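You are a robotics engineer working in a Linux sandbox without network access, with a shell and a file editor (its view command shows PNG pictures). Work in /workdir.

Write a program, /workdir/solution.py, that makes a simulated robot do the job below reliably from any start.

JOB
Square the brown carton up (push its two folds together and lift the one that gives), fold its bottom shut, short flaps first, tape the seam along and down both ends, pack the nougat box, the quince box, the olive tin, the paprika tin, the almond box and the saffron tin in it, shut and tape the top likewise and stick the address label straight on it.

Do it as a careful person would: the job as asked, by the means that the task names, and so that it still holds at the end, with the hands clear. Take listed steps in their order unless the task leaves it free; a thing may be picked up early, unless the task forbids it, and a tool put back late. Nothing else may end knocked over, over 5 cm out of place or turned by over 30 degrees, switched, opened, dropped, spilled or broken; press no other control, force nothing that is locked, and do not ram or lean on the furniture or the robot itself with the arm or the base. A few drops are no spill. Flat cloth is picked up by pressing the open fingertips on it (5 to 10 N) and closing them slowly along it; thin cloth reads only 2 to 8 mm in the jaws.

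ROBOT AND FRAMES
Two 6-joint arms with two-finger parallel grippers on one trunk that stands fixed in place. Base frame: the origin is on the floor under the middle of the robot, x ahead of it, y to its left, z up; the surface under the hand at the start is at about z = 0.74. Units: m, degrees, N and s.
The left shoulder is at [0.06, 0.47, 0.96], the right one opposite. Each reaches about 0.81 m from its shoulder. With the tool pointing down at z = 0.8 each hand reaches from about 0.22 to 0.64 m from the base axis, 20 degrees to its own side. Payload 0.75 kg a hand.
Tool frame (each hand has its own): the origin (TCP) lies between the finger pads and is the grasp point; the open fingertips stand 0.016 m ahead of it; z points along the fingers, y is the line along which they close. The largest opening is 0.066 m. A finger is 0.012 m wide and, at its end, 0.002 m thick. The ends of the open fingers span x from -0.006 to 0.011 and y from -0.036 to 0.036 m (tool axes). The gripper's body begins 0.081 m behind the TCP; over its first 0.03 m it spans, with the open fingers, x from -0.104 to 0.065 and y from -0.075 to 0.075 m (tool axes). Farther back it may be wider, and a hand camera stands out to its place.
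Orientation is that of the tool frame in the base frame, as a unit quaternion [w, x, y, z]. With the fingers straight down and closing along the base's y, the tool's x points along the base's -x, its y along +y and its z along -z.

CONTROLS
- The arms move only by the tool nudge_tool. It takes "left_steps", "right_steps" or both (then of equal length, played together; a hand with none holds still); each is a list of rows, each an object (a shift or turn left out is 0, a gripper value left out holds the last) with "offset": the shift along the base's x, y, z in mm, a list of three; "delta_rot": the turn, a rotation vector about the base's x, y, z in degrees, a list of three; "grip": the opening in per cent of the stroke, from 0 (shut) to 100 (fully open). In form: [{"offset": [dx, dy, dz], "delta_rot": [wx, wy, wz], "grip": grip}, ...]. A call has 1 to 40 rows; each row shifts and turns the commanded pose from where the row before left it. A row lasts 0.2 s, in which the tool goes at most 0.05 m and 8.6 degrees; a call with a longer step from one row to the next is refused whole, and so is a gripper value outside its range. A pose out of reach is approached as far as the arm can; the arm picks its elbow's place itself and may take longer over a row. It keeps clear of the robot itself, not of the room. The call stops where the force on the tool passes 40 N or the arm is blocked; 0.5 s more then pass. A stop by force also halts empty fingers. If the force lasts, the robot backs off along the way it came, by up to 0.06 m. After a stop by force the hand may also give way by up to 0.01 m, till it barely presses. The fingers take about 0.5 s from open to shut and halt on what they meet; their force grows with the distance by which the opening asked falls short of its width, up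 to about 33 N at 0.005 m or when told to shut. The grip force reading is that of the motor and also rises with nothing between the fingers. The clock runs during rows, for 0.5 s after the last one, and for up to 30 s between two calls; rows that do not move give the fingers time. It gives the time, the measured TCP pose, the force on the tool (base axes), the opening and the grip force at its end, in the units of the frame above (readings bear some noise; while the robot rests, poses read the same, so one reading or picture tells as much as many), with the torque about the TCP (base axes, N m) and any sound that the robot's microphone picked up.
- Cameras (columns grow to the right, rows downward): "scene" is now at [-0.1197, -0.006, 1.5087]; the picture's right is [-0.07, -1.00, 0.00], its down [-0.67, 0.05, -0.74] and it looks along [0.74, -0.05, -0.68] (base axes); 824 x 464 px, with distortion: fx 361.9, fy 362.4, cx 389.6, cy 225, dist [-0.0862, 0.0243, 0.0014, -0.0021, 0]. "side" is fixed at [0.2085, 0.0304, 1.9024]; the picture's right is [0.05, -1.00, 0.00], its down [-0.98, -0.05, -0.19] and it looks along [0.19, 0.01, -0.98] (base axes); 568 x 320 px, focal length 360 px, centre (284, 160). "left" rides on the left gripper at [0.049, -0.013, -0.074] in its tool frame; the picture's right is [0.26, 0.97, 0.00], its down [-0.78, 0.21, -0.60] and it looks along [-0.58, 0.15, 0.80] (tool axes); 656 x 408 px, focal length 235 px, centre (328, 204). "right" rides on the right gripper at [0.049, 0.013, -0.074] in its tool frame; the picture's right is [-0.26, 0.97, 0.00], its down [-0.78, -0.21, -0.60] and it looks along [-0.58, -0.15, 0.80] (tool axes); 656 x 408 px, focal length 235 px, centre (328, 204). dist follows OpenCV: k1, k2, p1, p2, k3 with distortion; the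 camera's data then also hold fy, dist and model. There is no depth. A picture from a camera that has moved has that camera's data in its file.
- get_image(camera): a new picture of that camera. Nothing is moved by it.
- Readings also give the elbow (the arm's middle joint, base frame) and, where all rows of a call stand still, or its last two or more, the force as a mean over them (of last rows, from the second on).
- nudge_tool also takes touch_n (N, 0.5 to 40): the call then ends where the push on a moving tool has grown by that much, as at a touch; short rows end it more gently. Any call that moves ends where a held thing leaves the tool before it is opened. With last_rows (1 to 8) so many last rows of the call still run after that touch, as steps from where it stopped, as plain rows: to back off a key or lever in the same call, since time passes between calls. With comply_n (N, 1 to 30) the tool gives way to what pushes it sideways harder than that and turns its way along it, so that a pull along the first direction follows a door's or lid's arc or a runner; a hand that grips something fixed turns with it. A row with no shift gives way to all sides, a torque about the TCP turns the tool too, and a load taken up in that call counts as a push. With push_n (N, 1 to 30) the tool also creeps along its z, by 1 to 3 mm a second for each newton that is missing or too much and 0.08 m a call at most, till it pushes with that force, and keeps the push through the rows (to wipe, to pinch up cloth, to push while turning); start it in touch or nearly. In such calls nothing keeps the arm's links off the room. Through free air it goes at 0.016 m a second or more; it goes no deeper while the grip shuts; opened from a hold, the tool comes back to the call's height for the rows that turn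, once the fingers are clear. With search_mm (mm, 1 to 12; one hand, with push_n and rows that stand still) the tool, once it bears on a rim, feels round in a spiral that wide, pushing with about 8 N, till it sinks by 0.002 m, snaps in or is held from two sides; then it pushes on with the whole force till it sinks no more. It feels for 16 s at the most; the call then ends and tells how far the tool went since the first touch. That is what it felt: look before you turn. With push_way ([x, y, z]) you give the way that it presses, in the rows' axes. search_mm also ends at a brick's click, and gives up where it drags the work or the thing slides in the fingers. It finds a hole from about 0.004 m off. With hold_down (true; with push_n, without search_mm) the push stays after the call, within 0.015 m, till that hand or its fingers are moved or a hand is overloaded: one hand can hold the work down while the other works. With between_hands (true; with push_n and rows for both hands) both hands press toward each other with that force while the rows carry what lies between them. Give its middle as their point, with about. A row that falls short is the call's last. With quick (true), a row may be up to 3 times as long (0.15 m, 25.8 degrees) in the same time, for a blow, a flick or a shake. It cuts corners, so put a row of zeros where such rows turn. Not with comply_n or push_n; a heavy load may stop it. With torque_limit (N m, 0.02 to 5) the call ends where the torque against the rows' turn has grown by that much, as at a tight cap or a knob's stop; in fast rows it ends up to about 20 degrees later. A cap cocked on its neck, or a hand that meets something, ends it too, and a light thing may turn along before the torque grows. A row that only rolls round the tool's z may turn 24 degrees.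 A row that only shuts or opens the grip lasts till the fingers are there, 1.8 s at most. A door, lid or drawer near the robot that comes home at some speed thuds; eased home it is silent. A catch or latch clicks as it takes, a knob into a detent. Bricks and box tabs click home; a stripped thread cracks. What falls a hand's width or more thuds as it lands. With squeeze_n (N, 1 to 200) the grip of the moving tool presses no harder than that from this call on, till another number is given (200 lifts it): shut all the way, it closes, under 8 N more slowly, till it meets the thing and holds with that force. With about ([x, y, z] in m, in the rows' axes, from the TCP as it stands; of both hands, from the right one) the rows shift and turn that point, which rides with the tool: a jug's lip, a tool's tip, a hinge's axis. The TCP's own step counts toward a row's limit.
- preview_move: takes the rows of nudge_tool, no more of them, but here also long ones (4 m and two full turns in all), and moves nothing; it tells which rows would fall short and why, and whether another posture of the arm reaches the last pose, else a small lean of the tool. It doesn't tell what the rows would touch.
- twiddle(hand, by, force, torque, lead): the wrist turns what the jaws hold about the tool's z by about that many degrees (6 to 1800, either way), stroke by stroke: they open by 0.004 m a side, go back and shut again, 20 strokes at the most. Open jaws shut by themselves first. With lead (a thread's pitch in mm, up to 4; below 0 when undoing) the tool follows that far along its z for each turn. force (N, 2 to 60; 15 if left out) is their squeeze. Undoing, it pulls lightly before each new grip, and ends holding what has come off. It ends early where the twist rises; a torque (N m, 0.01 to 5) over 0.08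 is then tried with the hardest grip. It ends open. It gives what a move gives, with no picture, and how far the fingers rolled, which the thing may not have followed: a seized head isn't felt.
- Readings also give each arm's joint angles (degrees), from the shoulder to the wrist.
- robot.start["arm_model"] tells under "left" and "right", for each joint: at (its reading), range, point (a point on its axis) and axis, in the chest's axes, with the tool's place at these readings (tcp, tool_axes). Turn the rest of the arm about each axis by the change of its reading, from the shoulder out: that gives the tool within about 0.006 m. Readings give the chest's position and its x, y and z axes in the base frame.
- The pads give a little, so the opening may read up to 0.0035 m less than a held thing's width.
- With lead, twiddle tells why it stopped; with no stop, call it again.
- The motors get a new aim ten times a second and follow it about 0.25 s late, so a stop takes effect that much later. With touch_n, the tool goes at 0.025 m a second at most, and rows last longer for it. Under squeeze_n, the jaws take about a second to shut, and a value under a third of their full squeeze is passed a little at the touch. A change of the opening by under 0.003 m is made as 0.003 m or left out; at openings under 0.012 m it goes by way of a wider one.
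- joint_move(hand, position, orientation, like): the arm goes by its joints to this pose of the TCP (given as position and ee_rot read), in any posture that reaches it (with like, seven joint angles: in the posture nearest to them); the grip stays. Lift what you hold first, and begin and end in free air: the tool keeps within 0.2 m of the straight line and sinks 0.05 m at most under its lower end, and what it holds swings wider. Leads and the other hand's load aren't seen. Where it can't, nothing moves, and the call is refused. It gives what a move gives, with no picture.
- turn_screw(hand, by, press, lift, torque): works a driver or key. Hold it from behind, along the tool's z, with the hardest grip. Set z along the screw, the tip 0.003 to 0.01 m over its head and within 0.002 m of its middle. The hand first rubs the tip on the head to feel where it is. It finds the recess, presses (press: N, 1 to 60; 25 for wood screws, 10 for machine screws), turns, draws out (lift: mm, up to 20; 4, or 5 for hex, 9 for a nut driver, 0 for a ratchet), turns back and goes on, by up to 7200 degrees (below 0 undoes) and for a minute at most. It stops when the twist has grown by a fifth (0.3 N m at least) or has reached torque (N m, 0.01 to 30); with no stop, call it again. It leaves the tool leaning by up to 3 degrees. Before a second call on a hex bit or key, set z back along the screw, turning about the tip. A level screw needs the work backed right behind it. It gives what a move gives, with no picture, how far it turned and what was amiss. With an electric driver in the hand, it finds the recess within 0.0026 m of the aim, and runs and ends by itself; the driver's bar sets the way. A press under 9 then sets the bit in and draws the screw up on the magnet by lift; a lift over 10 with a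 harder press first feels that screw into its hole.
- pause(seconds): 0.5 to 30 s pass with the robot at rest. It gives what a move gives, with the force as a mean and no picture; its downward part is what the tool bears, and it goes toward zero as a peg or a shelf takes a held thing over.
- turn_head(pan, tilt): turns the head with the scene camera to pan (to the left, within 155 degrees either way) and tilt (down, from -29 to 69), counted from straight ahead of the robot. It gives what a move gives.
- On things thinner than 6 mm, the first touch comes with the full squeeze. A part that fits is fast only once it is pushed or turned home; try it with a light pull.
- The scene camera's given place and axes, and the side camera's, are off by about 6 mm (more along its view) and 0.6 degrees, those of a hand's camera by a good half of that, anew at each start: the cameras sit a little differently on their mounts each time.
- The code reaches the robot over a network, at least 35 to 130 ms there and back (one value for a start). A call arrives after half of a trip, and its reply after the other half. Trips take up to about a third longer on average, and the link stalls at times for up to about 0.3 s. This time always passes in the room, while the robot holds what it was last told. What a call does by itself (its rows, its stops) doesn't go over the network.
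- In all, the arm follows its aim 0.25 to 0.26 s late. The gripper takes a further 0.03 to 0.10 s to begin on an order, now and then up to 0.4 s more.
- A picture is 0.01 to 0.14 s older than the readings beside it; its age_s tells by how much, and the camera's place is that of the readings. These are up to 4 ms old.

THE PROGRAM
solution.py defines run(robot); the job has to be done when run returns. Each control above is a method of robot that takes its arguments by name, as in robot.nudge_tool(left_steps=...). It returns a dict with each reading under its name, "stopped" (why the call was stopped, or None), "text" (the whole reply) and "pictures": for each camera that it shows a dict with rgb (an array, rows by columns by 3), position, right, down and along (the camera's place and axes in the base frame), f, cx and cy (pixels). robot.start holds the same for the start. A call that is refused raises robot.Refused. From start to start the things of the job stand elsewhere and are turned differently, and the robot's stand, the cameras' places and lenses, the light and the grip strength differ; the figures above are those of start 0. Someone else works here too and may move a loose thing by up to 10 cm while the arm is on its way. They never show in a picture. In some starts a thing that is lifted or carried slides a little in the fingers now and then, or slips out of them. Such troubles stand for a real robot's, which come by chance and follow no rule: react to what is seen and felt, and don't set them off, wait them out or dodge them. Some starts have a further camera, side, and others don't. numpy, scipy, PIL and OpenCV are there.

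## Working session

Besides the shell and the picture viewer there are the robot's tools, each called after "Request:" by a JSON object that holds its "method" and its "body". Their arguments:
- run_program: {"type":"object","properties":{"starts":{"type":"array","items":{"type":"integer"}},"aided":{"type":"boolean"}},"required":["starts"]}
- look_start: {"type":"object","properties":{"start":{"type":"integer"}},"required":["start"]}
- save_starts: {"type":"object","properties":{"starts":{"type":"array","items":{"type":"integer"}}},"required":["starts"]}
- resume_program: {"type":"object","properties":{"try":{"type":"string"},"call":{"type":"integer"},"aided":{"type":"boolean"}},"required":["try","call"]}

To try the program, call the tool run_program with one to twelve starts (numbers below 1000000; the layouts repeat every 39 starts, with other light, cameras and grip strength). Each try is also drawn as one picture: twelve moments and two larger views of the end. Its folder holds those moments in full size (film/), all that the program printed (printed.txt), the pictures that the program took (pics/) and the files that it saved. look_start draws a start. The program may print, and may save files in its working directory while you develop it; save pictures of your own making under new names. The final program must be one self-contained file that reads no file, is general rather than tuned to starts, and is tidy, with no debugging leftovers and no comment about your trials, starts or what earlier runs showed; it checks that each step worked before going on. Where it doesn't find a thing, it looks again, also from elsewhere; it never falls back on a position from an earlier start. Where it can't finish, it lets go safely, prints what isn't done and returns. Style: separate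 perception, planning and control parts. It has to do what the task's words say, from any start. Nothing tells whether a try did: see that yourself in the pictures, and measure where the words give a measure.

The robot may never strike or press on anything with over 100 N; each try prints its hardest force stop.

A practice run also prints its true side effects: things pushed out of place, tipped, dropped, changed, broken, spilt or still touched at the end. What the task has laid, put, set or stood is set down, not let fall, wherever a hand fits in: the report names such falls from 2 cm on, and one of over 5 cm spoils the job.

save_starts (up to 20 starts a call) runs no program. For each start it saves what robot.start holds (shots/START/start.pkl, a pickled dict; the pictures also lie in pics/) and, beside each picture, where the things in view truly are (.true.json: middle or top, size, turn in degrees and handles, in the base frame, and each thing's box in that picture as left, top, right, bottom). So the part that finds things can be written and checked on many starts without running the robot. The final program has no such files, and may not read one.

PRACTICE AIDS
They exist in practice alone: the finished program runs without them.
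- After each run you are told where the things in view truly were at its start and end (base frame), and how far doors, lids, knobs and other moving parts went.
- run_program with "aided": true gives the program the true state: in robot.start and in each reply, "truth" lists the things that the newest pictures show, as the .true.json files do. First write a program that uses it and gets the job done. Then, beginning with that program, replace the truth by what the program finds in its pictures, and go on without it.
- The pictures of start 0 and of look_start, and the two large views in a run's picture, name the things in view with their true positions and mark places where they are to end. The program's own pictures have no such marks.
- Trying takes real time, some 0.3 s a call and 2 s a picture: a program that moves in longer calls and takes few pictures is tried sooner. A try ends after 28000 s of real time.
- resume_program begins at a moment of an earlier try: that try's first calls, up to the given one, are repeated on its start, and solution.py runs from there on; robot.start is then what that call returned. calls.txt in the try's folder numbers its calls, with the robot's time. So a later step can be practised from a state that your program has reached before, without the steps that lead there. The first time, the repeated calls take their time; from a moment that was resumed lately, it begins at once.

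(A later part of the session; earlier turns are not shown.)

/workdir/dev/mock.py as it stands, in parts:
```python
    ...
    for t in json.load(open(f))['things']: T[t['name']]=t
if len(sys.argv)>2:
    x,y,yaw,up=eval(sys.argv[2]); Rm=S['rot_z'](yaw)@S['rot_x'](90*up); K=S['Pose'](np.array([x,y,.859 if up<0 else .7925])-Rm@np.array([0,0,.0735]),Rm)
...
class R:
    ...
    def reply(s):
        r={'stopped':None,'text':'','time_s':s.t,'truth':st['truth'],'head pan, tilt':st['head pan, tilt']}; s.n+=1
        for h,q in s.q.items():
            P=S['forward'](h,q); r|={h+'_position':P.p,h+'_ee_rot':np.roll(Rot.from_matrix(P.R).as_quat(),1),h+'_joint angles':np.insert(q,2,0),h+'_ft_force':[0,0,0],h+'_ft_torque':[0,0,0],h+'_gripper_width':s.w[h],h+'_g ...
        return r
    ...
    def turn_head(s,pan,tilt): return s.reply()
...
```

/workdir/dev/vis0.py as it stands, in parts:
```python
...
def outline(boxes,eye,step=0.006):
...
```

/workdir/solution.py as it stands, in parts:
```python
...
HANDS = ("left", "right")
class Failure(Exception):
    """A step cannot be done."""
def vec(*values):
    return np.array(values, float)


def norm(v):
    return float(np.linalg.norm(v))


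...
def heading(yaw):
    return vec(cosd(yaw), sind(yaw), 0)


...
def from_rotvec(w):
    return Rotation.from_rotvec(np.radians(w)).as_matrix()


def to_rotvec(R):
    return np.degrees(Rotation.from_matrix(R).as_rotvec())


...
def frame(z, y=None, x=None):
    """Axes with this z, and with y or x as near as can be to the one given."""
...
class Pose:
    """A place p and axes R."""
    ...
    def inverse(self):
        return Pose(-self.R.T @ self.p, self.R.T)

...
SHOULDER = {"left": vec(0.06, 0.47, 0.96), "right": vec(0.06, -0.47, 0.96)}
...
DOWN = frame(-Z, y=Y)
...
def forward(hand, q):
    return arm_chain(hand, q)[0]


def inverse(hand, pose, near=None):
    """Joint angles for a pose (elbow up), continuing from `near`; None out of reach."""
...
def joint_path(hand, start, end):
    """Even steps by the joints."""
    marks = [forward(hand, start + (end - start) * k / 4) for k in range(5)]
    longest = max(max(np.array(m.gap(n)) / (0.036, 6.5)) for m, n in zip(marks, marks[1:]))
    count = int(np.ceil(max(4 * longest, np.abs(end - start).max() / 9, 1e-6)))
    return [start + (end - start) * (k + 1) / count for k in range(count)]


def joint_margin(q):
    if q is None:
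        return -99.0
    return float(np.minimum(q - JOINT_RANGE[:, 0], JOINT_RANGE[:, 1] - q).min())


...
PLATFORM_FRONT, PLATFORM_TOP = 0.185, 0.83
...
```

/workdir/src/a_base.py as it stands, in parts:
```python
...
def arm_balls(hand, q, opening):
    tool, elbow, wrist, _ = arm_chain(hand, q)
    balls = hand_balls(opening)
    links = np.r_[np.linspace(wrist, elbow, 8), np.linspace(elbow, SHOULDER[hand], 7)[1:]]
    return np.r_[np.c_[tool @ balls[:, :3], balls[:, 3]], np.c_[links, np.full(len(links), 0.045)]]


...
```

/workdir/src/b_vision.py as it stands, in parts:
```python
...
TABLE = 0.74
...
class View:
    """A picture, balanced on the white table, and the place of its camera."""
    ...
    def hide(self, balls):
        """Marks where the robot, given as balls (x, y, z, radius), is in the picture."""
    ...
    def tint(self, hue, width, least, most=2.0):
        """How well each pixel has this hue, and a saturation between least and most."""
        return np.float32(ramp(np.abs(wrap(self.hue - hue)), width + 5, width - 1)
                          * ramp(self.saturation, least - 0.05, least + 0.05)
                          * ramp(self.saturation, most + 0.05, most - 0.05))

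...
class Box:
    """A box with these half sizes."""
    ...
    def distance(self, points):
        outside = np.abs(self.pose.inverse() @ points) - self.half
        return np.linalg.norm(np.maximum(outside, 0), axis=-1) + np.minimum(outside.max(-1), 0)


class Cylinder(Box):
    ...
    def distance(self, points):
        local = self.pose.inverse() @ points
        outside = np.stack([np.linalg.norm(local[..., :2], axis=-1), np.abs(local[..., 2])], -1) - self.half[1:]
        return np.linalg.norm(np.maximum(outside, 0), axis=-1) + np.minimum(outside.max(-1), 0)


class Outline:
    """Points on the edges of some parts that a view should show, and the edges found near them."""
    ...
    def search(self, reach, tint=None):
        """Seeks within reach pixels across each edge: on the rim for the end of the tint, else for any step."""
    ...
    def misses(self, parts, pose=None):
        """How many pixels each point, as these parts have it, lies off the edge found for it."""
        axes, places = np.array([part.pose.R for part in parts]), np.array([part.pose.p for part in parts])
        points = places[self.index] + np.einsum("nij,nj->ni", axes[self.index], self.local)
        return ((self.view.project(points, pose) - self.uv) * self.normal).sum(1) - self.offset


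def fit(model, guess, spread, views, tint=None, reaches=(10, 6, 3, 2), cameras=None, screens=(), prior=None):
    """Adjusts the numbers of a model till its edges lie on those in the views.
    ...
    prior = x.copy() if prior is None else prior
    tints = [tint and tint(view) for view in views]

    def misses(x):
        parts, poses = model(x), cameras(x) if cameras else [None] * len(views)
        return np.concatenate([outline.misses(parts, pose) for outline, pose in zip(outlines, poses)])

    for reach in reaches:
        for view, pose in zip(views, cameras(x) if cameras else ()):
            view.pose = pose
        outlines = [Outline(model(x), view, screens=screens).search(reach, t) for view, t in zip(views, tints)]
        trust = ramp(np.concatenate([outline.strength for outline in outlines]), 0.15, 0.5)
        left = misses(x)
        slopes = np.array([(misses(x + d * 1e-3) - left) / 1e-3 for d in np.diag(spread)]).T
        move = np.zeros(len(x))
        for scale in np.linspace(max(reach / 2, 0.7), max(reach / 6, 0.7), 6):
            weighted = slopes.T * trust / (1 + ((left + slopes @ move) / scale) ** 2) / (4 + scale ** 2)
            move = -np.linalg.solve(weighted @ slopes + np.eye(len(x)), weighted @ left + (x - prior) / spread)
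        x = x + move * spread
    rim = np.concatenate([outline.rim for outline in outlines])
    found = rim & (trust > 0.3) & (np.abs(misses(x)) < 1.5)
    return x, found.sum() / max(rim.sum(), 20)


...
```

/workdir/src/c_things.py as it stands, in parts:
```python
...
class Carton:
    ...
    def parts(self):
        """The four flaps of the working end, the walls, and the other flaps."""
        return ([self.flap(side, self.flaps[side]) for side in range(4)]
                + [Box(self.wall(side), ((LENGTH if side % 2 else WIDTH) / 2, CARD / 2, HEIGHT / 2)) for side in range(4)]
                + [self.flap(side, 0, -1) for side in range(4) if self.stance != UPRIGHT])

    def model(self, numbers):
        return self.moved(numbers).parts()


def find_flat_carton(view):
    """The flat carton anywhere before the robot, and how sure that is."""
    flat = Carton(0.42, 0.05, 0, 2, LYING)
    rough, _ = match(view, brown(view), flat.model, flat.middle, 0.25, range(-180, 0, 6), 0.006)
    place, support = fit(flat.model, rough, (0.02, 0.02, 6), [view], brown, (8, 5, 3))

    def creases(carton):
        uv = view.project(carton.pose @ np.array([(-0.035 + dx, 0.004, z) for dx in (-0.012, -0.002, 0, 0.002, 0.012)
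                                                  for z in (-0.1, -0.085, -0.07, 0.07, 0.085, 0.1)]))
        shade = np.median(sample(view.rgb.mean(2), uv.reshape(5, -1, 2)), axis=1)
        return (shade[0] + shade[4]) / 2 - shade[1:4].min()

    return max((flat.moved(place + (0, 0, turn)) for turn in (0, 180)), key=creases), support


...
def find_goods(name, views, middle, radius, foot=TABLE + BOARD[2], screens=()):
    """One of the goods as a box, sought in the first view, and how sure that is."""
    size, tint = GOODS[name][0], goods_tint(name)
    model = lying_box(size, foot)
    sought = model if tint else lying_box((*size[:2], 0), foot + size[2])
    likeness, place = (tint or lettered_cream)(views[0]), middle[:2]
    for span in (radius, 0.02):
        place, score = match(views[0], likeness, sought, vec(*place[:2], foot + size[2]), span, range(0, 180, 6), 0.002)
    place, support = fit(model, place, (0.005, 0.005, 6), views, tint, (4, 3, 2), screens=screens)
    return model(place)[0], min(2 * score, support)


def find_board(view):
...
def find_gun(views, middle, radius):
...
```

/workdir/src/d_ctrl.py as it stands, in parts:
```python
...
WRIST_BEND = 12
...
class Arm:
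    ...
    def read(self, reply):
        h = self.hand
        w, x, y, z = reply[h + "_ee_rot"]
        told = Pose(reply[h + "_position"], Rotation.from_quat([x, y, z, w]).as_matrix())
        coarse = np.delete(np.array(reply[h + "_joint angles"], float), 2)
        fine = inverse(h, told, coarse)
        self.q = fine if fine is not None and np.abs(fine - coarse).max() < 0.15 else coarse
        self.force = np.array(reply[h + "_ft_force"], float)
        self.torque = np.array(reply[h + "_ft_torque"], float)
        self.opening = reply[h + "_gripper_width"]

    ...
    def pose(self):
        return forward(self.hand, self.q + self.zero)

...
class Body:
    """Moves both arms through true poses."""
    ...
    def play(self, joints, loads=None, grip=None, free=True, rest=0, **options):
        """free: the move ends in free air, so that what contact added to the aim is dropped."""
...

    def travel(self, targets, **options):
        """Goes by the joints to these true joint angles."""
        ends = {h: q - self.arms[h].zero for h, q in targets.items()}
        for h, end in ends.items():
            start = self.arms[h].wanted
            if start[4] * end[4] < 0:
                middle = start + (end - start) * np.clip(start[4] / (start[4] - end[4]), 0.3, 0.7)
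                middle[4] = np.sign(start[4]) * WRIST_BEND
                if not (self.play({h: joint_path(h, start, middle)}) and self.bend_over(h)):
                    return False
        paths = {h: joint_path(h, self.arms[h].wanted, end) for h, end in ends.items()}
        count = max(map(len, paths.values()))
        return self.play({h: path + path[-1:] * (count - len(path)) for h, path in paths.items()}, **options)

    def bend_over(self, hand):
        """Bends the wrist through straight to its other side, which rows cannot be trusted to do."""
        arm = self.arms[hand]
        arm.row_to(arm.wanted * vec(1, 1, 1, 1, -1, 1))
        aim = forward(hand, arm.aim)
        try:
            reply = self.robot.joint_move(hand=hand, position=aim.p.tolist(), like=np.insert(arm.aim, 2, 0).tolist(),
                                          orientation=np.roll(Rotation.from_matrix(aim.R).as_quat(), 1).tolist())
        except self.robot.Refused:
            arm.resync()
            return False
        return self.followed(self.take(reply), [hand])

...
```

View /workdir/tmp/a.png

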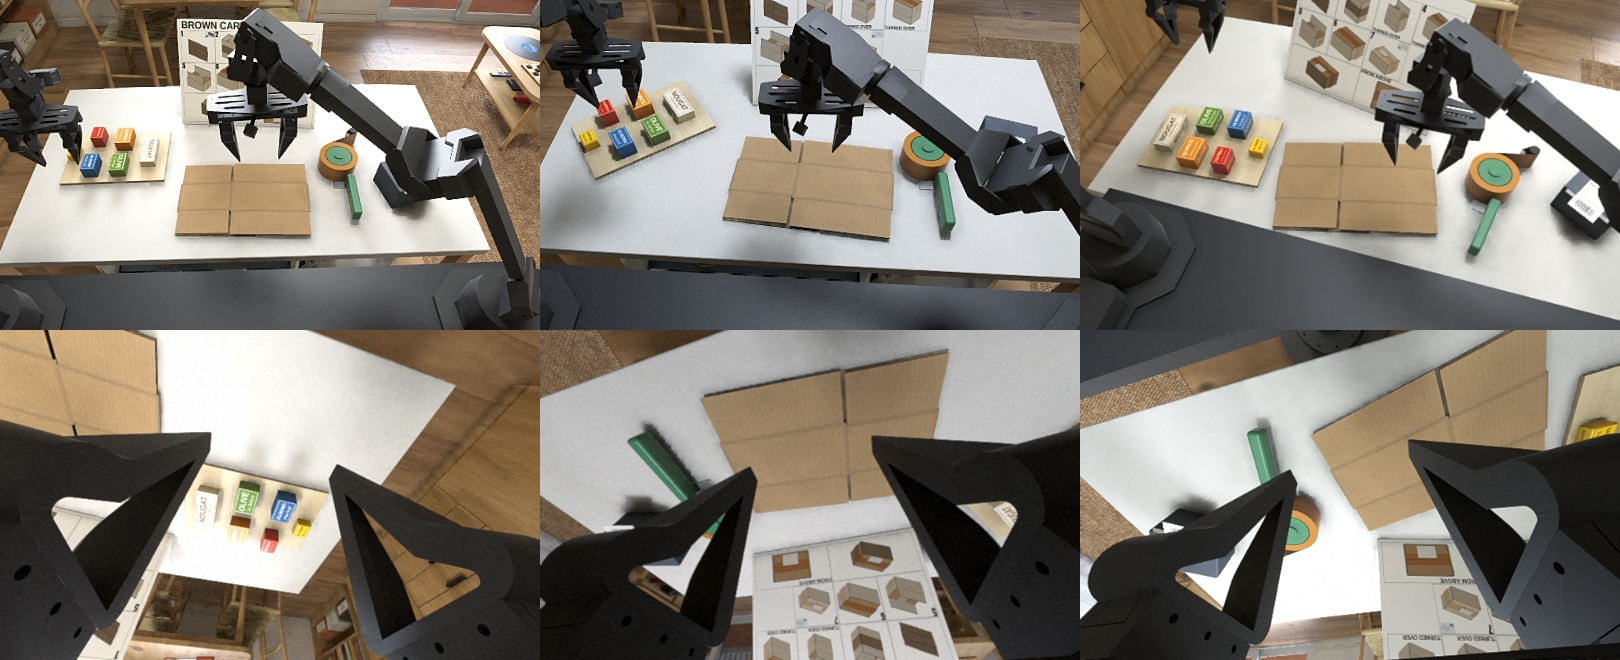

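```bash
cd /workdir && git mv src/d_ctrl.py src/f_ctrl.py 2>/dev/null || mv src/d_ctrl.py src/f_ctrl.py
cat > src/d_eyes.py <<'E'

# ======================================================================================
# Perception: where the cameras and the hands truly are
# ======================================================================================

ZERO_SPREAD = vec(1.5, 0.4, 0.4, 2.5, 2.0, 2.0)
MOUNT_SPREAD = vec(0.003, 0.003, 0.003, 0.35, 0.35, 0.35)
HEAD_SPREAD = vec(0.006, 0.006, 0.01, 0.6, 0.6, 0.6)


def small_pose(numbers):
    return Pose(numbers[:3], from_rotvec(numbers[3:]))


def told_tool(hand, reply):
    w, x, y, z = reply[hand + "_ee_rot"]
    return Pose(reply[hand + "_position"], Rotation.from_quat([x, y, z, w]).as_matrix())


class Eyes:
    """The cameras, and the errors of their mounts and of the joints' zeros."""

    def __init__(self, start):
        self.mounts = {h: told_tool(h, start).inverse() @ View(h, start["pictures"][h]).told for h in HANDS}
        self.errors = np.zeros(30)

    def zero(self, hand, errors=None):
        return (self.errors if errors is None else errors)[12 * HANDS.index(hand):][:6]

    def hand_camera(self, hand, read, errors):
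        tool = forward(hand, read + self.zero(hand, errors))
        return tool @ self.mounts[hand] @ small_pose(errors[12 * HANDS.index(hand) + 6:][:6])

    def place(self, view, errors):
        if view.name in HANDS:
            return self.hand_camera(view.name, view.joints, errors)
        return view.told @ small_pose(errors[24:])

    def view(self, name, picture, read, balls):
        """read: the joint readings of each arm; balls: what of the robot may be in the way."""
        view = View(name, picture)
        if name in HANDS:
            view.joints = inverse(name, view.told @ self.mounts[name].inverse(), read[name])
            view.joints = read[name] if view.joints is None else view.joints
        view.pose = self.place(view, self.errors)
        view.hide(balls)
        return view

    def calibrate(self, carton, views):
        """Fits the errors so that all views agree on the flat carton; returns it, and each view's support."""
        spread = np.r_[0.01, 0.01, 1, 0.5, ZERO_SPREAD, MOUNT_SPREAD, ZERO_SPREAD, MOUNT_SPREAD, HEAD_SPREAD]
        x, _ = fit(lambda x: carton.model(x[:4]), np.r_[carton.numbers, self.errors], spread, views, brown,
                   (40, 25, 14, 8, 4, 3, 2), lambda x: [self.place(view, x[4:]) for view in views],
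                   prior=np.r_[carton.numbers, 0 * self.errors])
        self.errors, carton = x[4:], carton.moved(x[:4])
        return carton, [support(carton.parts(), [view], brown) for view in views]

    def telling_postures(self, hand, postures, count):
        """Those of the postures whose pictures together tell most about the hand's errors."""
        spread = np.r_[ZERO_SPREAD, MOUNT_SPREAD, ZERO_SPREAD, MOUNT_SPREAD][:12]
        slopes = []
        for q in postures:
            base, columns = self.hand_camera(hand, q, 0 * self.errors), []
            for i in range(12):
                errors = np.zeros(30)
                errors[12 * HANDS.index(hand) + i] = spread[i]
                moved = self.hand_camera(hand, q, errors)
                columns.append(np.r_[(moved.p - base.p) / 0.001, to_rotvec(moved.R @ base.R.T) / 0.2])
            slopes.append(np.array(columns))
        known, chosen = np.eye(12), []
        for _ in range(count):
            best = min(set(range(len(postures))) - set(chosen),
                       key=lambda i: np.trace(np.linalg.inv(known + slopes[i] @ slopes[i].T)))
            known, chosen = known + slopes[best] @ slopes[best].T, chosen + [best]
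        return [postures[i] for i in chosen]
E
python3 - <<'E'
s=open('/workdir/src/b_vision.py').read()
s=s.replace('''    rim = np.concatenate([outline.rim for outline in outlines])
    found = rim & (trust > 0.3) & (np.abs(misses(x)) < 1.5)
    return x, found.sum() / max(rim.sum(), 20)
''','''    for view, pose in zip(views, cameras(x) if cameras else ()):
        view.pose = pose
    return x, support(model(x), views, tint, screens)


def support(parts, views, tint=None, screens=()):
    """The share of the parts' rim that the views show where it should be."""
    outlines = [Outline(parts, view, screens=screens).search(3, tint and tint(view)) for view in views]
    found = sum((o.rim & (o.strength > 0.25) & (np.abs(o.offset) < 1.5)).sum() for o in outlines)
    return found / max(sum(o.rim.sum() for o in outlines), 20)
''')
open('/workdir/src/b_vision.py','w').write(s)
s=open('/workdir/src/f_ctrl.py').read()
s=s.replace('''        w, x, y, z = reply[h + "_ee_rot"]
        told = Pose(reply[h + "_position"], Rotation.from_quat([x, y, z, w]).as_matrix())
''','').replace("fine = inverse(h, told, coarse)","fine = inverse(h, told_tool(h, reply), coarse)")
open('/workdir/src/f_ctrl.py','w').write(s)
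s=open('/workdir/src/c_things.py').read()
s=s.replace("place, support = ","place, backing = ").replace("key=creases), support","key=creases), backing").replace("score, support)","score, backing)")
open('/workdir/src/c_things.py','w').write(s)
E
cat > src/e_plan.py <<'E'

# ======================================================================================
# Planning: room to move, postures and routes
# ======================================================================================

PARK = {h: inverse(h, Pose(SHOULDER[h] + vec(0.27, 0, 0.1), DOWN)) for h in HANDS}
OTHER = {"left": "right", "right": "left"}


def block(low, high):
    return Box(Pose((vec(*low) + high) / 2, np.eye(3)), (vec(*high) - low) / 2)


class Room:
    """What the arms have to keep clear of: the parts of each thing."""

    def __init__(self):
        self.things = {"table": [block((-1, -2, 0), (2, 2, TABLE))],
                       "platform": [block((-0.3, -0.7, 0), (PLATFORM_FRONT - 0.01, 0.7, PLATFORM_TOP - 0.01))],
                       "leaflet": [block((0.58, -0.25, 0), (0.9, 0.3, 0.95))]}

    def gaps(self, balls, but=()):
        """For each ball, how far it keeps from everything."""
        return np.min([part.distance(balls[:, :3]) for name, parts in self.things.items() if name not in but
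                       for part in parts], axis=0) - balls[:, 3]


def between(balls, others):
    """For each ball, how far it keeps from the others."""
    apart = np.linalg.norm(balls[:, None, :3] - others[:, :3], axis=2) - others[:, 3]
    return apart.min(1) - balls[:, 3]


def raised(hand, q, height):
    """A posture like q with the hand that much higher, or as near to that as the arm comes."""
    higher = inverse(hand, forward(hand, q) + Z * height, q)
    if joint_margin(higher) > 0 and np.abs(higher - q).max() < 40 and abs(higher[4]) > 14 and higher[4] * q[4] > 0:
        return higher
    return q - vec(0, np.degrees(height / 0.4), 0, 0, 0, 0)


def route(hand, start, end, gap_at):
    """Postures that lead from start to end; gap_at tells how much room a list of postures has."""
    wanted = min(0.025, gap_at([start]) - 0.002, gap_at([end]) - 0.002)
    home = np.r_[PARK[hand][:3], (start[3:] + end[3:]) / 2]
    home[4] = np.sign(end[4]) * max(abs(home[4]), 30)
    ways = [[raised(hand, start, a)] * (a > 0) + middle + [raised(hand, end, b)] * (b > 0) + [end]
            for middle in ([], [home])
            for a, b in ((0, 0), (0.04, 0), (0, 0.04), (0.04, 0.04), (0.1, 0), (0, 0.1), (0.1, 0.1), (0.2, 0.2))]
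    best = (-1, None)
    for way in ways:
        gap = gap_at([q for a, b in zip([start] + way, way) for q in joint_path(hand, a, b)])
        if gap >= wanted:
            return way
        best = max(best, (gap, way), key=lambda item: item[0])
    if best[0] < min(wanted, 0) - 0.004:
        raise Failure(f"the {hand} arm finds no free way")
    return best[1]


def viewpoints(hand, mount, target, heights, offsets, gap_at):
    """Postures whose hand camera has the target in the part of its picture that the fingers leave free."""
    sight = frame(mount.R @ vec(0, -0.42, 1), x=X)
    postures = []
    for height, offset, around, roll in itertools.product(heights, offsets, range(0, 360, 60), range(0, 360, 30)):
        eye = target + heading(around + roll / 6) * offset + Z * height
        R = frame(target - eye, x=heading(roll)) @ sight.T
        q = inverse(hand, Pose(eye - R @ mount.p, R))
        if joint_margin(q) > 8 and q[4] > 20 and q[2] > 30 and abs(q[3]) < 100 and gap_at([q]) > 0.035:
            postures.append(q)
    return postures


def shortest_tour(start, postures):
    tour, left = [start], list(postures)
    while left:
        tour.append(left.pop(int(np.argmin([np.abs(q - tour[-1]).max() for q in left]))))
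    return tour[1:]
E
cat > src/g_job.py <<'E'

# ======================================================================================
# Control: the steps of the job
# ======================================================================================


class Worker:
    """The robot with its eyes, and what it knows of the room."""

    def __init__(self, robot):
        self.robot, self.body, self.eyes, self.room = robot, Body(robot), Eyes(robot.start), Room()
        self.arms = self.body.arms
        self.loads = {h: np.zeros((0, 4)) for h in HANDS}

    def balls(self, hand, q=None):
        """The arm, and what it carries, in this posture or as it is."""
        arm, load = self.arms[hand], self.loads[hand]
        q = arm.q + arm.zero if q is None else q
        return np.r_[arm_balls(hand, q, arm.opening), np.c_[forward(hand, q) @ load[:, :3], load[:, 3]]]

    def gap_at(self, hand, but=()):
        """A function that tells how much room a list of postures of this arm has."""
        other = self.balls(OTHER[hand])

        def gap(postures):
            balls = np.concatenate([self.balls(hand, q) for q in postures])
            return min(self.room.gaps(balls, but).min(), between(balls, other).min())
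        return gap

    def go_to(self, hand, q, but=(), **options):
        """Takes an arm round everything to this posture."""
        arm = self.arms[hand]
        for _ in range(3):
            if self.body.travel({hand: route(hand, arm.wanted + arm.zero, q, self.gap_at(hand, but))}, **options):
                return
        raise Failure(f"the {hand} arm is held up on its way")

    def park(self, *hands):
        for hand in hands:
            self.go_to(hand, PARK[hand])

    def look(self, name="scene"):
        picture = self.robot.get_image(camera=name)["pictures"][name]
        read = {h: arm.q for h, arm in self.arms.items()}
        return self.eyes.view(name, picture, read, np.concatenate([self.balls(h) for h in HANDS]))

    def look_closely(self, hand, target, height=0.2):
        """A picture of the target by the hand's camera."""
        postures = viewpoints(hand, self.eyes.mounts[hand], target, (height, height + 0.05), (0.05, 0.12), self.gap_at(hand))
        if not postures:
            raise Failure(f"the {hand} camera finds no place to look from")
        self.go_to(hand, min(postures, key=lambda q: norm(q - self.arms[hand].q)), rest=1)
        return self.look(hand)
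E
python3 - <<'E'
s=open('/workdir/src/f_ctrl.py').read()
a=s.index('    def travel(self'); b=s.index('    def bend_over')
s=s[:a]+'''    def travel(self, routes, **options):
        """Goes by the joints through a list of true joint angles for each hand."""
        paths = {}
        for h, stops in routes.items():
            arm, paths[h] = self.arms[h], []
            start = arm.wanted
            for end in np.array(stops) - arm.zero:
                if start[4] * end[4] < 0:
                    middle = start + (end - start) * np.clip(start[4] / (start[4] - end[4]), 0.3, 0.7)
                    middle[4] = np.sign(start[4]) * WRIST_BEND
                    if not (self.play({h: paths[h] + joint_path(h, start, middle)}) and self.bend_over(h)):
                        return False
                    start, paths[h] = arm.wanted, []
                start, paths[h] = end, paths[h] + joint_path(h, start, end)
        count = max(map(len, paths.values()))
        return self.play({h: path + path[-1:] * (count - len(path)) for h, path in paths.items()}, **options)

'''+s[b:]
open('/workdir/src/f_ctrl.py','w').write(s)
E
cat > tmp/e.py <<'E'

import builtins, pickle, time
def print(*a):
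    with open('log.txt','a') as f: builtins.print(*a,file=f)
def run(robot):
    w=Worker(robot); T={t['name']:t for t in robot.start.get('truth',[])}; V=[]
    g=robot.get_image
    class R:
        def get_image(s,camera):
            r=g(camera=camera); T.update({t['name']:t for t in r.get('truth') or []}); V.append(dict(name=camera,pic=r['pictures'][camera],q={h:a.q.copy() for h,a in w.arms.items()},truth=r.get('truth'),keys=list(r))); return r
    w.robot=R()
    try:
        w.park('left','right'); v0=w.look(); robot.turn_head(pan=0,tilt=52); v=w.look(); c,q=find_flat_carton(v); views=[v]; print(c.numbers,q)
        w.room.things['low']=[block((0,-1,0),(1,1,.82))]
        for h in HANDS:
            t0=time.process_time(); P=viewpoints(h,w.eyes.mounts[h],c.middle,(.26,.34),(.08,.2),w.gap_at(h)); n=len(P); P=shortest_tour(w.arms[h].q,w.eyes.telling_postures(h,P[::max(1,n//60)],8)); print(h,n,time.process_time()-t0,np.array(P).round())
            for q in P: w.go_to(h,q,rest=1); views.append(w.look(h))
            w.park(h)
        views.append(w.look()); t0=time.process_time(); c,sup=w.eyes.calibrate(c,views); print(c.numbers,np.round(sup,2),w.eyes.errors.round(4),time.process_time()-t0,w.body.reply['time_s'])
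        for h in HANDS: w.arms[h].zero=w.eyes.zero(h)
        del w.room.things['low']; w.room.things['low']=[block((0,-1,0),(1,1,.80))]
        bd,_=find_board(views[-1]); G,_=find_gun(views[-1:],vec(.43,-.28,0),.22)
        for d in (-.06,.06): w.look_closely('left',bd.pose@vec(0,d,.03),.2)
        w.park('left'); w.look_closely('right',G@vec(-.14,.05,0),.24); w.look_closely('right',G@vec(-.05,.03,0),.2)
        L=np.array(T['address label']['centre']); w.look_closely('right',L,.17); w.look_closely('right',L,.25); w.park('right'); w.look()
    finally:
        for v in V: v['pic']=dict(v['pic'],rgb=cv2.imencode('.png',v['pic']['rgb'])[1])
        pickle.dump((V,T,w.eyes.mounts['left'].__dict__,w.eyes.mounts['right'].__dict__),open('views.pkl','wb'))
E
cat src/*.py tmp/e.py > solution.py; sed -i "s/^if len(sys.argv)>2:/if len(sys.argv)>2 and 'panels' in S:/" dev/mock.py; for s in 17 35; do python3 dev/mock.py $s; cat /tmp/mock/log.txt | head -30; done
```

```text
mock ok 30 calls 91 s hull {} []
[ 3.96857904e-01 -3.65197584e-03 -9.07102823e+01  2.00000000e+00] 0.7197452229299363
left 106 0.175529151 [[  31.   34.   51.   26.   98.  -24.]
 [  67.    4.   96.  -20.   63.  -45.]
 [  89.   35.   79.  -53.   78.  -71.]
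 [  34.   26.   77.   25.   68. -128.]
 [  31.    5.  130.   84.   34.   48.]
 [  26.   33.   74.   42.   72.  142.]
 [  69.   -3.  110.  -20.   43.  139.]
 [  71.    3.  121.  -48.   26.  167.]]
right 105 0.23982324600000005 [[  24.   25.   90.   47.   69.    1.]
 [  30.   33.   52.   26.   97.  -25.]
 [  68.    5.  111.  -31.   42.  -32.]
 [  89.   34.   81.  -53.   77.  -71.]
 [  78.    6.  121.  -63.   35. -151.]
 [  24.   38.   51.   38.   91.  123.]
 [  25.   32.   76.   42.   72.  141.]
 [  69.   -4.  111.  -20.   43.  138.]]
[ 4.01385217e-01  1.89028414e-03 -9.08533191e+01  1.66156663e+00] [0.87 0.82 0.82 0.82 0.82 0.89 0.82 0.82 0.83 0.8  0.8  0.8  0.8  0.8
 0.8  0.8  0.8  0.87] [ 7.6830e-01 -1.8880e-01 -2.2260e-01 -7.9950e-01 -1.0000e-03  1.4048e+00
 -1.1000e-03  1.0000e-04 -5.0000e-04 -1.3870e-01 -2.3000e-03 -3.9500e-02
 -6.4580e-01 -6.2300e-02  2.8690e-01  3.0583e+00  2.1000e-03  9.1780e-01
  1.0000e-04  3.3000e-03 -4.3000e-03  1.1020e-01 -4.8350e-01 -3.2660e-01
 -1.4000e-03  2.8000e-03 -8.4000e-03  3.3140e-01 -2.1320e-01 -4.6900e-02] 2.3871700220000003 78.10000000000002
mock ok 31 calls 107 s hull {} []
[  0.37619855   0.13615849 -75.82086862   2.        ] 0.9641025641025641
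left 176 0.17799060499999997 [[  59.  -15.  131.  -21.   42.  -22.]
 [  18.   18.   89.   27.   80.  -77.]
 [  62.   29.   61.  -16.  101.  -27.]
 [   3.   -5.  142.   71.   52.   38.]
 [  10.   24.   75.   37.   92.  106.]
 [  10.   21.   94.   41.   76.  125.]
 [  76.  -18.  148.  -67.   32. -147.]
 [  79.   26.   68.  -32.   94. -162.]]
right 54 0.16242065799999983 [[  39.   35.   72.   45.   64.   18.]
 [  40.   28.   88.   54.   52.   31.]
 [  72.   36.   44.  -10.   87.    9.]
 [  74.   14.   87.  -27.   52.  -86.]
 [  91.   48.   55.  -53.   75. -112.]
 [  84.   28.   87.  -51.   46. -163.]
 [  39.   45.   51.   39.   71.  159.]
 [  79.   23.   91.  -41.   38.  163.]]
[  0.3830147    0.14331208 -76.30487148   2.28222626] [0.98 0.99 0.99 0.99 1.   0.99 0.98 0.99 0.99 0.8  0.8  0.77 0.77 0.8
 0.72 0.8  0.59 0.98] [ 9.2780e-01  1.3730e-01  2.1430e-01 -1.8915e+00  7.0000e-04 -1.0901e+00
  0.0000e+00 -1.2000e-03  0.0000e+00  7.3900e-02  3.3000e-02  6.6300e-02
 -1.5560e+00 -7.9020e-01 -3.9160e-01  4.4716e+00  1.5837e+00 -1.5615e+00
 -4.0000e-04  3.5000e-03 -3.7000e-03  4.4300e-02  1.0300e-02 -4.5900e-02
 -9.0000e-04  2.5000e-03  5.0000e-04  6.6310e-01 -2.7470e-01  2.7660e-01] 2.3912753099999997 92.8
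```

Request:
{"method": "run_program", "body": {"starts": [17,3,35,2,14], "aided": true}}

```text
start 17: the program ran to its end; ended at 107 s after 57 calls; force stops 0; side effects: none; picture: runs/071_start17/film.png
truly, at the start (base frame, m): brown carton middle [0.406, 0.068, 0.742], turned -90.0 degrees; nougat box middle [0.415, 0.449, 0.762], turned 79.0 degrees; brown carton inside top [0.363, 0.068, 0.813], turned -90.0 degrees; quince box middle [0.484, 0.383, 0.767], turned 79.0 degrees; olive tin middle [0.503, 0.485, 0.765], turned 79.0 degrees; paprika tin middle [0.56, 0.358, 0.77], turned 79.0 degrees; almond box middle [0.582, 0.469, 0.768], turned 79.0 degrees; saffron tin middle [0.634, 0.401, 0.762], turned 79.0 degrees; address label middle [0.437, -0.415, 0.815], turned -90.0 degrees; brown carton back bottom flap middle [0.322, -0.072, 0.751], turned to 0.0 degrees (shut 90.0, open 0.0); brown carton front bottom flap middle [0.322, 0.068, 0.742], turned to 0.0 degrees (shut 90.0, open 0.0); brown carton left bottom flap middle [0.326, 0.103, 0.748], turned to 0.0 degrees (shut 90.0, open 0.0); brown carton back wall middle [0.405, -0.072, 0.751], turned to 178.0 degrees (shut 90.0, open 0.0); brown carton left wall middle [0.406, 0.103, 0.748], turned to 2.0 degrees (shut 90.0, open 0.0); goods board middle [0.513, 0.43, 0.745], turned 79.0 degrees; brown carton back top flap middle [0.489, -0.072, 0.751], turned to 0.0 degrees (shut 90.0, open 0.0)
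truly, at the end (base frame, m): nougat box middle [0.415, 0.449, 0.762], turned 79.0 degrees; brown carton inside top [0.363, 0.068, 0.813], turned -90.0 degrees; quince box middle [0.484, 0.383, 0.767], turned 79.0 degrees; olive tin middle [0.503, 0.485, 0.765], turned 79.0 degrees; paprika tin middle [0.56, 0.358, 0.77], turned 79.0 degrees; almond box middle [0.582, 0.469, 0.768], turned 79.0 degrees; saffron tin middle [0.634, 0.401, 0.762], turned 79.0 degrees; address label middle [0.437, -0.415, 0.815], turned -90.0 degrees; label feeder middle [0.475, -0.415, 0.777], turned -90.0 degrees; goods board middle [0.513, 0.43, 0.745], turned 79.0 degrees; green tape gun middle [0.424, -0.265, 0.769], turned 0.0 degrees
truly, parts that move: brown carton back bottom flap turns from 90 (shut) to 0 (open) degrees: 0 at the start, 0 to 0 on the way, 0 at the end; brown carton front bottom flap turns from 90 (shut) to 0 (open) degrees: 0 at the start, 0 to 0 on the way, 0 at the end; brown carton left bottom flap turns from 90 (shut) to 0 (open) degrees: 0 at the start, 0 to 0 on the way, 0 at the end; brown carton back wall turns from 90 (shut) to 0 (open) degrees: 178 at the start, 178 to 178 on the way, 178 at the end; brown carton left wall turns from 90 (shut) to 0 (open) degrees: 2 at the start, 2 to 2 on the way, 2 at the end; brown carton back top flap turns from 90 (shut) to 0 (open) degrees: 0 at the start, 0 to 0 on the way, 0 at the end; brown carton front top flap turns from 90 (shut) to 0 (open) degrees: 0 at the start, 0 to 0 on the way, 0 at the end; brown carton left top flap turns from 90 (shut) to 0 (open) degrees: 0 at the start, 0 to 0 on the way, 0 at the end

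start 3: the program ran to its end; ended at 111 s after 57 calls; force stops 0; side effects: none; picture: runs/071_start3/film.png
truly, at the start (base frame, m): brown carton middle [0.348, -0.019, 0.742], turned -118.0 degrees; nougat box middle [0.568, 0.365, 0.762], turned -76.0 degrees; brown carton inside top [0.311, 0.001, 0.813], turned -118.0 degrees; quince box middle [0.478, 0.396, 0.767], turned -76.0 degrees; olive tin middle [0.503, 0.295, 0.765], turned -76.0 degrees; paprika tin middle [0.398, 0.386, 0.77], turned -76.0 degrees; almond box middle [0.425, 0.276, 0.768], turned -76.0 degrees; saffron tin middle [0.35, 0.316, 0.762], turned -76.0 degrees; address label middle [0.33, -0.521, 0.815], turned -75.0 degrees; goods board middle [0.471, 0.341, 0.745], turned -76.0 degrees; brown carton left wall middle [0.364, 0.012, 0.748], turned to 2.0 degrees (shut 90.0, open 0.0); brown carton left top flap middle [0.435, -0.026, 0.748], turned to 0.0 degrees (shut 90.0, open 0.0); brown carton front top flap middle [0.421, -0.059, 0.742], turned to 0.0 degrees (shut 90.0, open 0.0); brown carton back wall middle [0.281, -0.142, 0.751], turned to 178.0 degrees (shut 90.0, open 0.0); brown carton left bottom flap middle [0.294, 0.05, 0.748], turned to 0.0 degrees (shut 90.0, open 0.0); brown carton front bottom flap middle [0.274, 0.021, 0.742], turned to 0.0 degrees (shut 90.0, open 0.0)
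truly, at the end (base frame, m): brown carton middle [0.348, -0.019, 0.742], turned -118.0 degrees; nougat box middle [0.568, 0.365, 0.762], turned -76.0 degrees; brown carton inside top [0.311, 0.001, 0.813], turned -118.0 degrees; quince box middle [0.478, 0.396, 0.767], turned -76.0 degrees; olive tin middle [0.503, 0.295, 0.765], turned -76.0 degrees; paprika tin middle [0.398, 0.386, 0.77], turned -76.0 degrees; almond box middle [0.425, 0.276, 0.768], turned -76.0 degrees; saffron tin middle [0.35, 0.316, 0.762], turned -76.0 degrees; address label middle [0.33, -0.521, 0.815], turned -75.0 degrees; label feeder middle [0.367, -0.51, 0.777], turned -75.0 degrees; green tape gun middle [0.376, -0.317, 0.769], turned 12.0 degrees; goods board middle [0.471, 0.341, 0.745], turned -76.0 degrees; brown carton right top flap middle [0.334, -0.211, 0.744], turned to -0.0 degrees (shut 90.0, open 0.0); brown carton back top flap middle [0.355, -0.182, 0.751], turned to 0.0 degrees (shut 90.0, open 0.0)
truly, parts that move: brown carton left wall turns from 90 (shut) to 0 (open) degrees: 2 at the start, 2 to 2 on the way, 2 at the end; brown carton left top flap turns from 90 (shut) to 0 (open) degrees: 0 at the start, 0 to 0 on the way, 0 at the end; brown carton front top flap turns from 90 (shut) to 0 (open) degrees: 0 at the start, 0 to 0 on the way, 0 at the end; brown carton back wall turns from 90 (shut) to 0 (open) degrees: 178 at the start, 178 to 178 on the way, 178 at the end; brown carton left bottom flap turns from 90 (shut) to 0 (open) degrees: 0 at the start, 0 to 0 on the way, 0 at the end; brown carton front bottom flap turns from 90 (shut) to 0 (open) degrees: 0 at the start, 0 to 0 on the way, 0 at the end; brown carton back top flap turns from 90 (shut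) to 0 (open) degrees: 0 at the start, 0 to 0 on the way, 0 at the end; brown carton back bottom flap turns from 90 (shut) to 0 (open) degrees: 0 at the start, 0 to 0 on the way, 0 at the end

start 35: the program ran to its end; ended at 115 s after 57 calls; force stops 0; side effects: none; picture: runs/071_start35/film.png
truly, at the start (base frame, m): brown carton middle [0.365, 0.212, 0.742], turned -77.0 degrees; nougat box middle [0.397, 0.609, 0.762], turned 4.0 degrees; brown carton inside top [0.324, 0.202, 0.813], turned -77.0 degrees; quince box middle [0.351, 0.526, 0.767], turned 4.0 degrees; olive tin middle [0.455, 0.533, 0.765], turned 4.0 degrees; paprika tin middle [0.346, 0.446, 0.77], turned 4.0 degrees; almond box middle [0.46, 0.453, 0.768], turned 4.0 degrees; saffron tin middle [0.407, 0.385, 0.762], turned 4.0 degrees; address label middle [0.431, -0.337, 0.815], turned -123.0 degrees; brown carton back bottom flap middle [0.316, 0.056, 0.751], turned to 0.0 degrees (shut 90.0, open 0.0); brown carton back wall middle [0.397, 0.076, 0.751], turned to 178.0 degrees (shut 90.0, open 0.0); brown carton front bottom flap middle [0.283, 0.192, 0.742], turned to 0.0 degrees (shut 90.0, open 0.0); goods board middle [0.404, 0.51, 0.745], turned 4.0 degrees; brown carton back top flap middle [0.479, 0.095, 0.751], turned to 0.0 degrees (shut 90.0, open 0.0); brown carton left bottom flap middle [0.279, 0.227, 0.748], turned to 0.0 degrees (shut 90.0, open 0.0); green tape gun middle [0.426, -0.142, 0.769], turned -13.0 degrees
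truly, at the end (base frame, m): nougat box middle [0.397, 0.609, 0.762], turned 4.0 degrees; brown carton inside top [0.324, 0.202, 0.813], turned -77.0 degrees; quince box middle [0.351, 0.526, 0.767], turned 4.0 degrees; olive tin middle [0.455, 0.533, 0.765], turned 4.0 degrees; paprika tin middle [0.346, 0.446, 0.77], turned 4.0 degrees; almond box middle [0.46, 0.453, 0.768], turned 4.0 degrees; saffron tin middle [0.407, 0.385, 0.762], turned 4.0 degrees; address label middle [0.431, -0.337, 0.815], turned -123.0 degrees; goods board middle [0.404, 0.51, 0.745], turned 4.0 degrees; label feeder middle [0.463, -0.358, 0.777], turned -123.0 degrees; brown carton left wall middle [0.357, 0.246, 0.748], turned to 2.0 degrees (shut 90.0, open 0.0); brown carton left top flap middle [0.434, 0.265, 0.748], turned to 0.0 degrees (shut 90.0, open 0.0); brown carton left bottom flap middle [0.279, 0.227, 0.748], turned to 0.0 degrees (shut 90.0, open 0.0); brown carton front top flap middle [0.446, 0.231, 0.742], turned to 0.0 degrees (shut 90.0, open 0.0); brown carton front bottom flap middle [0.283, 0.192, 0.742], turned to 0.0 degrees (shut 90.0, open 0.0)
truly, parts that move: brown carton back bottom flap turns from 90 (shut) to 0 (open) degrees: 0 at the start, 0 to 0 on the way, 0 at the end; brown carton back wall turns from 90 (shut) to 0 (open) degrees: 178 at the start, 178 to 178 on the way, 178 at the end; brown carton front bottom flap turns from 90 (shut) to 0 (open) degrees: 0 at the start, 0 to 0 on the way, 0 at the end; brown carton back top flap turns from 90 (shut) to 0 (open) degrees: 0 at the start, 0 to 0 on the way, 0 at the end; brown carton left bottom flap turns from 90 (shut) to 0 (open) degrees: 0 at the start, 0 to 0 on the way, 0 at the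 end; brown carton left wall turns from 90 (shut) to 0 (open) degrees: 2 at the start, 2 to 2 on the way, 2 at the end; brown carton left top flap turns from 90 (shut) to 0 (open) degrees: 0 at the start, 0 to 0 on the way, 0 at the end; brown carton front top flap turns from 90 (shut) to 0 (open) degrees: 0 at the start, 0 to 0 on the way, 0 at the end

start 2: the program ran to its end; ended at 100 s after 56 calls; force stops 0; side effects: none; picture: runs/071_start2/film.png
truly, at the start (base frame, m): brown carton middle [0.413, 0.015, 0.742], turned -89.0 degrees; nougat box middle [0.337, 0.191, 0.762], turned 178.0 degrees; brown carton inside top [0.371, 0.014, 0.814], turned -89.0 degrees; quince box middle [0.392, 0.269, 0.767], turned 178.0 degrees; olive tin middle [0.289, 0.273, 0.765], turned 178.0 degrees; paprika tin middle [0.406, 0.348, 0.77], turned 178.0 degrees; almond box middle [0.292, 0.353, 0.768], turned 178.0 degrees; saffron tin middle [0.351, 0.415, 0.762], turned 178.0 degrees; address label middle [0.346, -0.504, 0.815], turned -83.0 degrees; brown carton front bottom flap middle [0.329, 0.013, 0.742], turned to -0.0 degrees (shut 90.0, open 0.0); brown carton back bottom flap middle [0.332, -0.127, 0.751], turned to 0.0 degrees (shut 90.0, open 0.0); brown carton left bottom flap middle [0.332, 0.049, 0.748], turned to 0.0 degrees (shut 90.0, open 0.0); goods board middle [0.341, 0.291, 0.745], turned 178.0 degrees; brown carton left wall middle [0.412, 0.05, 0.748], turned to 2.0 degrees (shut 90.0, open 0.0); brown carton back wall middle [0.416, -0.125, 0.751], turned to 178.0 degrees (shut 90.0, open 0.0); brown carton left top flap middle [0.492, 0.052, 0.748], turned to 0.0 degrees (shut 90.0, open 0.0)
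truly, at the end (base frame, m): brown carton middle [0.413, 0.015, 0.742], turned -89.0 degrees; nougat box middle [0.337, 0.191, 0.762], turned 178.0 degrees; brown carton inside top [0.371, 0.014, 0.814], turned -89.0 degrees; quince box middle [0.392, 0.269, 0.767], turned 178.0 degrees; olive tin middle [0.289, 0.273, 0.765], turned 178.0 degrees; paprika tin middle [0.406, 0.348, 0.77], turned 178.0 degrees; almond box middle [0.292, 0.353, 0.768], turned 178.0 degrees; saffron tin middle [0.351, 0.415, 0.762], turned 178.0 degrees; address label middle [0.346, -0.504, 0.815], turned -83.0 degrees; label feeder middle [0.384, -0.499, 0.777], turned -83.0 degrees; green tape gun middle [0.368, -0.286, 0.769], turned -13.0 degrees; goods board middle [0.341, 0.291, 0.745], turned 178.0 degrees; brown carton right bottom flap middle [0.337, -0.162, 0.744], turned to -0.0 degrees (shut 90.0, open 0.0)
truly, parts that move: brown carton front bottom flap turns from 90 (shut) to 0 (open) degrees: -0 at the start, -0 to -0 on the way, -0 at the end; brown carton back bottom flap turns from 90 (shut) to 0 (open) degrees: 0 at the start, 0 to 0 on the way, 0 at the end; brown carton left bottom flap turns from 90 (shut) to 0 (open) degrees: 0 at the start, 0 to 0 on the way, 0 at the end; brown carton left wall turns from 90 (shut) to 0 (open) degrees: 2 at the start, 2 to 2 on the way, 2 at the end; brown carton back wall turns from 90 (shut) to 0 (open) degrees: 178 at the start, 178 to 178 on the way, 178 at the end; brown carton left top flap turns from 90 (shut) to 0 (open) degrees: 0 at the start, 0 to 0 on the way, 0 at the end; brown carton front top flap turns from 90 (shut) to 0 (open) degrees: -0 at the start, -0 to -0 on the way, -0 at the end; brown carton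 back top flap turns from 90 (shut) to 0 (open) degrees: 0 at the start, 0 to 0 on the way, 0 at the end

start 14: the program ran to its end; ended at 111 s after 55 calls; force stops 0; side effects: none; picture: runs/071_start14/film.png
truly, at the start (base frame, m): brown carton middle [0.46, 0.067, 0.742], turned -98.0 degrees; nougat box middle [0.54, 0.489, 0.762], turned -28.0 degrees; brown carton inside top [0.418, 0.073, 0.813], turned -98.0 degrees; quince box middle [0.456, 0.443, 0.767], turned -28.0 degrees; olive tin middle [0.547, 0.394, 0.765], turned -28.0 degrees; paprika tin middle [0.409, 0.378, 0.77], turned -28.0 degrees; almond box middle [0.509, 0.324, 0.768], turned -28.0 degrees; saffron tin middle [0.429, 0.294, 0.762], turned -28.0 degrees; address label middle [0.517, -0.44, 0.815], turned -121.0 degrees; goods board middle [0.492, 0.401, 0.745], turned -28.0 degrees; brown carton back bottom flap middle [0.358, -0.06, 0.751], turned to 0.0 degrees (shut 90.0, open 0.0); brown carton front bottom flap middle [0.377, 0.078, 0.742], turned to 0.0 degrees (shut 90.0, open 0.0); brown carton left bottom flap middle [0.385, 0.113, 0.748], turned to 0.0 degrees (shut 90.0, open 0.0); brown carton left wall middle [0.465, 0.102, 0.748], turned to 2.0 degrees (shut 90.0, open 0.0); brown carton back wall middle [0.441, -0.071, 0.751], turned to 178.0 degrees (shut 90.0, open 0.0); brown carton left top flap middle [0.544, 0.091, 0.748], turned to 0.0 degrees (shut 90.0, open 0.0)
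truly, at the end (base frame, m): brown carton middle [0.46, 0.067, 0.742], turned -98.0 degrees; nougat box middle [0.54, 0.489, 0.762], turned -28.0 degrees; brown carton inside top [0.418, 0.073, 0.813], turned -98.0 degrees; quince box middle [0.456, 0.443, 0.767], turned -28.0 degrees; olive tin middle [0.547, 0.394, 0.765], turned -28.0 degrees; paprika tin middle [0.409, 0.378, 0.77], turned -28.0 degrees; almond box middle [0.509, 0.324, 0.768], turned -28.0 degrees; saffron tin middle [0.429, 0.294, 0.762], turned -28.0 degrees; address label middle [0.517, -0.44, 0.815], turned -121.0 degrees; label feeder middle [0.55, -0.459, 0.777], turned -121.0 degrees; goods board middle [0.492, 0.401, 0.745], turned -28.0 degrees; green tape gun middle [0.543, -0.257, 0.769], turned 17.0 degrees
truly, parts that move: brown carton back bottom flap turns from 90 (shut) to 0 (open) degrees: 0 at the start, 0 to 0 on the way, 0 at the end; brown carton front bottom flap turns from 90 (shut) to 0 (open) degrees: 0 at the start, 0 to 0 on the way, 0 at the end; brown carton left bottom flap turns from 90 (shut) to 0 (open) degrees: 0 at the start, 0 to 0 on the way, 0 at the end; brown carton left wall turns from 90 (shut) to 0 (open) degrees: 2 at the start, 2 to 2 on the way, 2 at the end; brown carton back wall turns from 90 (shut) to 0 (open) degrees: 178 at the start, 178 to 178 on the way, 178 at the end; brown carton left top flap turns from 90 (shut) to 0 (open) degrees: 0 at the start, 0 to 0 on the way, 0 at the end; brown carton back top flap turns from 90 (shut) to 0 (open) degrees: 0 at the start, 0 to 0 on the way, 0 at the end; brown carton front top flap turns from 90 (shut) to 0 (open) degrees: 0 at the start, 0 to 0 on the way, 0 at the end
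```

```bash
cd /workdir && for s in 17 3 35 2 14; do echo == $s; python3 - <<E
import re
t=open('runs/071_start$s/log.txt').read(); t=t[t.rindex(']]')+2:]
n=[float(x) for x in re.findall(r'-?\d+\.\d*(?:e[-+]\d+)?',t)]
import numpy as np; np.set_printoptions(precision=2,suppress=True,linewidth=200); n=np.array(n)
print(n[:4]*[1000,1000,1,1],n[4:22]); e=n[22:52]; k=np.r_[[1000]*3,[1]*3]; print(e[:6],e[6:12]*k); print(e[12:18],e[18:24]*k,e[24:]*k)
E
done; python3 - <<'E'
import pickle
V,T,*_=pickle.load(open('/workdir/runs/071_start17/views.pkl','rb')); print(V[0]['keys'],[(v['name'],v['pic']['along'].round(2).tolist()) for v in V if v['name']=='scene']); print(T['green tape gun'],T['label feeder'],[n for n in T if 'brown' not in n])
E
```

```text
== 17
[406.58  -3.66 -90.69   1.88] [0.91 0.87 0.96 0.98 0.98 0.97 0.99 0.99 0.93 0.94 0.96 0.83 0.9  0.9  1.   0.99 0.94 0.89]
[ 0.64  0.08 -0.08 -0.73 -0.99  1.02] [-0.    1.8  -7.4   0.26 -0.18 -0.18]
[-1.59 -0.6   0.51  2.89  0.74 -0.28] [ 0.7  -0.1  -2.8   0.15 -0.16 -0.14] [ 0.7  -0.2  -6.5   0.61  0.18 -0.28]
== 3
[ 324.2   -80.76 -118.55    1.91] [0.69 0.84 0.87 0.76 0.56 0.85 0.79 0.89 0.79 0.81 0.78 0.82 0.89 0.75 0.58 0.66 0.83 0.69]
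[-1.11 -0.18 -0.16  2.22 -1.53 -2.35] [ 1.7  -1.3  -2.   -0.34 -0.    0.06]
[ 0.14 -0.14 -0.19 -0.45 -2.28  1.77] [ 1.8   1.2  -7.3   0.27 -0.12 -0.05] [-0.4  -3.8  -5.5   0.54  0.1  -0.48]
== 35
[378.65 146.8  -76.57   2.25] [1.   0.99 0.87 0.99 0.99 1.   0.97 0.91 1.   0.93 0.92 0.97 0.93 0.91 0.92 0.99 0.91 1.  ]
[ 0.58  0.01 -0.17 -2.3   1.15 -1.64] [-6.2  -0.4   5.8   0.21  0.05  0.2 ]
[-1.1  -0.52 -0.18  4.1   0.98 -1.02] [ 0.4   3.1  -7.9   0.24 -0.01 -0.05] [-2.9   3.6  -2.7   0.51 -0.41  0.52]
== 2
[406.79 -54.88 -88.56   1.67] [0.99 0.87 0.86 0.92 0.93 0.81 0.85 0.97 0.91 0.87 0.96 0.85 0.97 0.88 0.99 0.94 0.99 0.99]
[-0.81  0.09 -0.08  1.52  3.43 -2.37] [ 1.4   0.3   6.1  -0.02 -0.13 -0.03]
[ 0.54 -0.31  0.65 -1.32  0.91 -0.76] [-1.5   0.1  -3.    0.16  0.23  0.16] [-1.    4.6  -0.3  -0.1  -0.42  0.02]
== 14
[451.34  -3.82 -97.67   2.04] [0.96 0.94 0.89 0.98 0.96 0.89 0.95 0.89 0.79 0.97 0.83 0.99 0.9  0.91 0.91 0.93 0.99 0.96]
[-1.11 -0.21 -0.25  3.41  0.35 -0.55] [ 1.3   0.2  -2.7   0.23 -0.23 -0.17]
[-1.8  -0.54  0.2   3.58  1.37 -2.98] [-1.    0.1  -0.4   0.25  0.18  0.03] [ 2.3   1.3   4.1   0.67  0.12 -0.12]
['stopped', 'text', 'taken', 'truth', 'pictures'] [('scene', [0.43, -0.08, -0.9]), ('scene', [0.62, 0.0, -0.79]), ('scene', [0.62, 0.0, -0.79]), ('scene', [0.62, 0.0, -0.79])]
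{'name': 'green tape gun', 'centre': [0.424, -0.265, 0.769], 'size': [0.307, 0.125, 0.058], 'yaw': 0.0, 'tilt': 0, 'foot_top_z': [0.74, 0.798], 'handles': [[0.331, -0.282, 0.769]]} {'name': 'label feeder', 'centre': [0.475, -0.415, 0.777], 'size': [0.12, 0.118, 0.075], 'yaw': -90.0, 'tilt': 0, 'foot_top_z': [0.74, 0.815]} ['nougat box', 'quince box', 'olive tin', 'paprika tin', 'almond box', 'saffron tin', 'address label', 'goods board', 'label feeder', 'green tape gun', 'carton leaflet']
```

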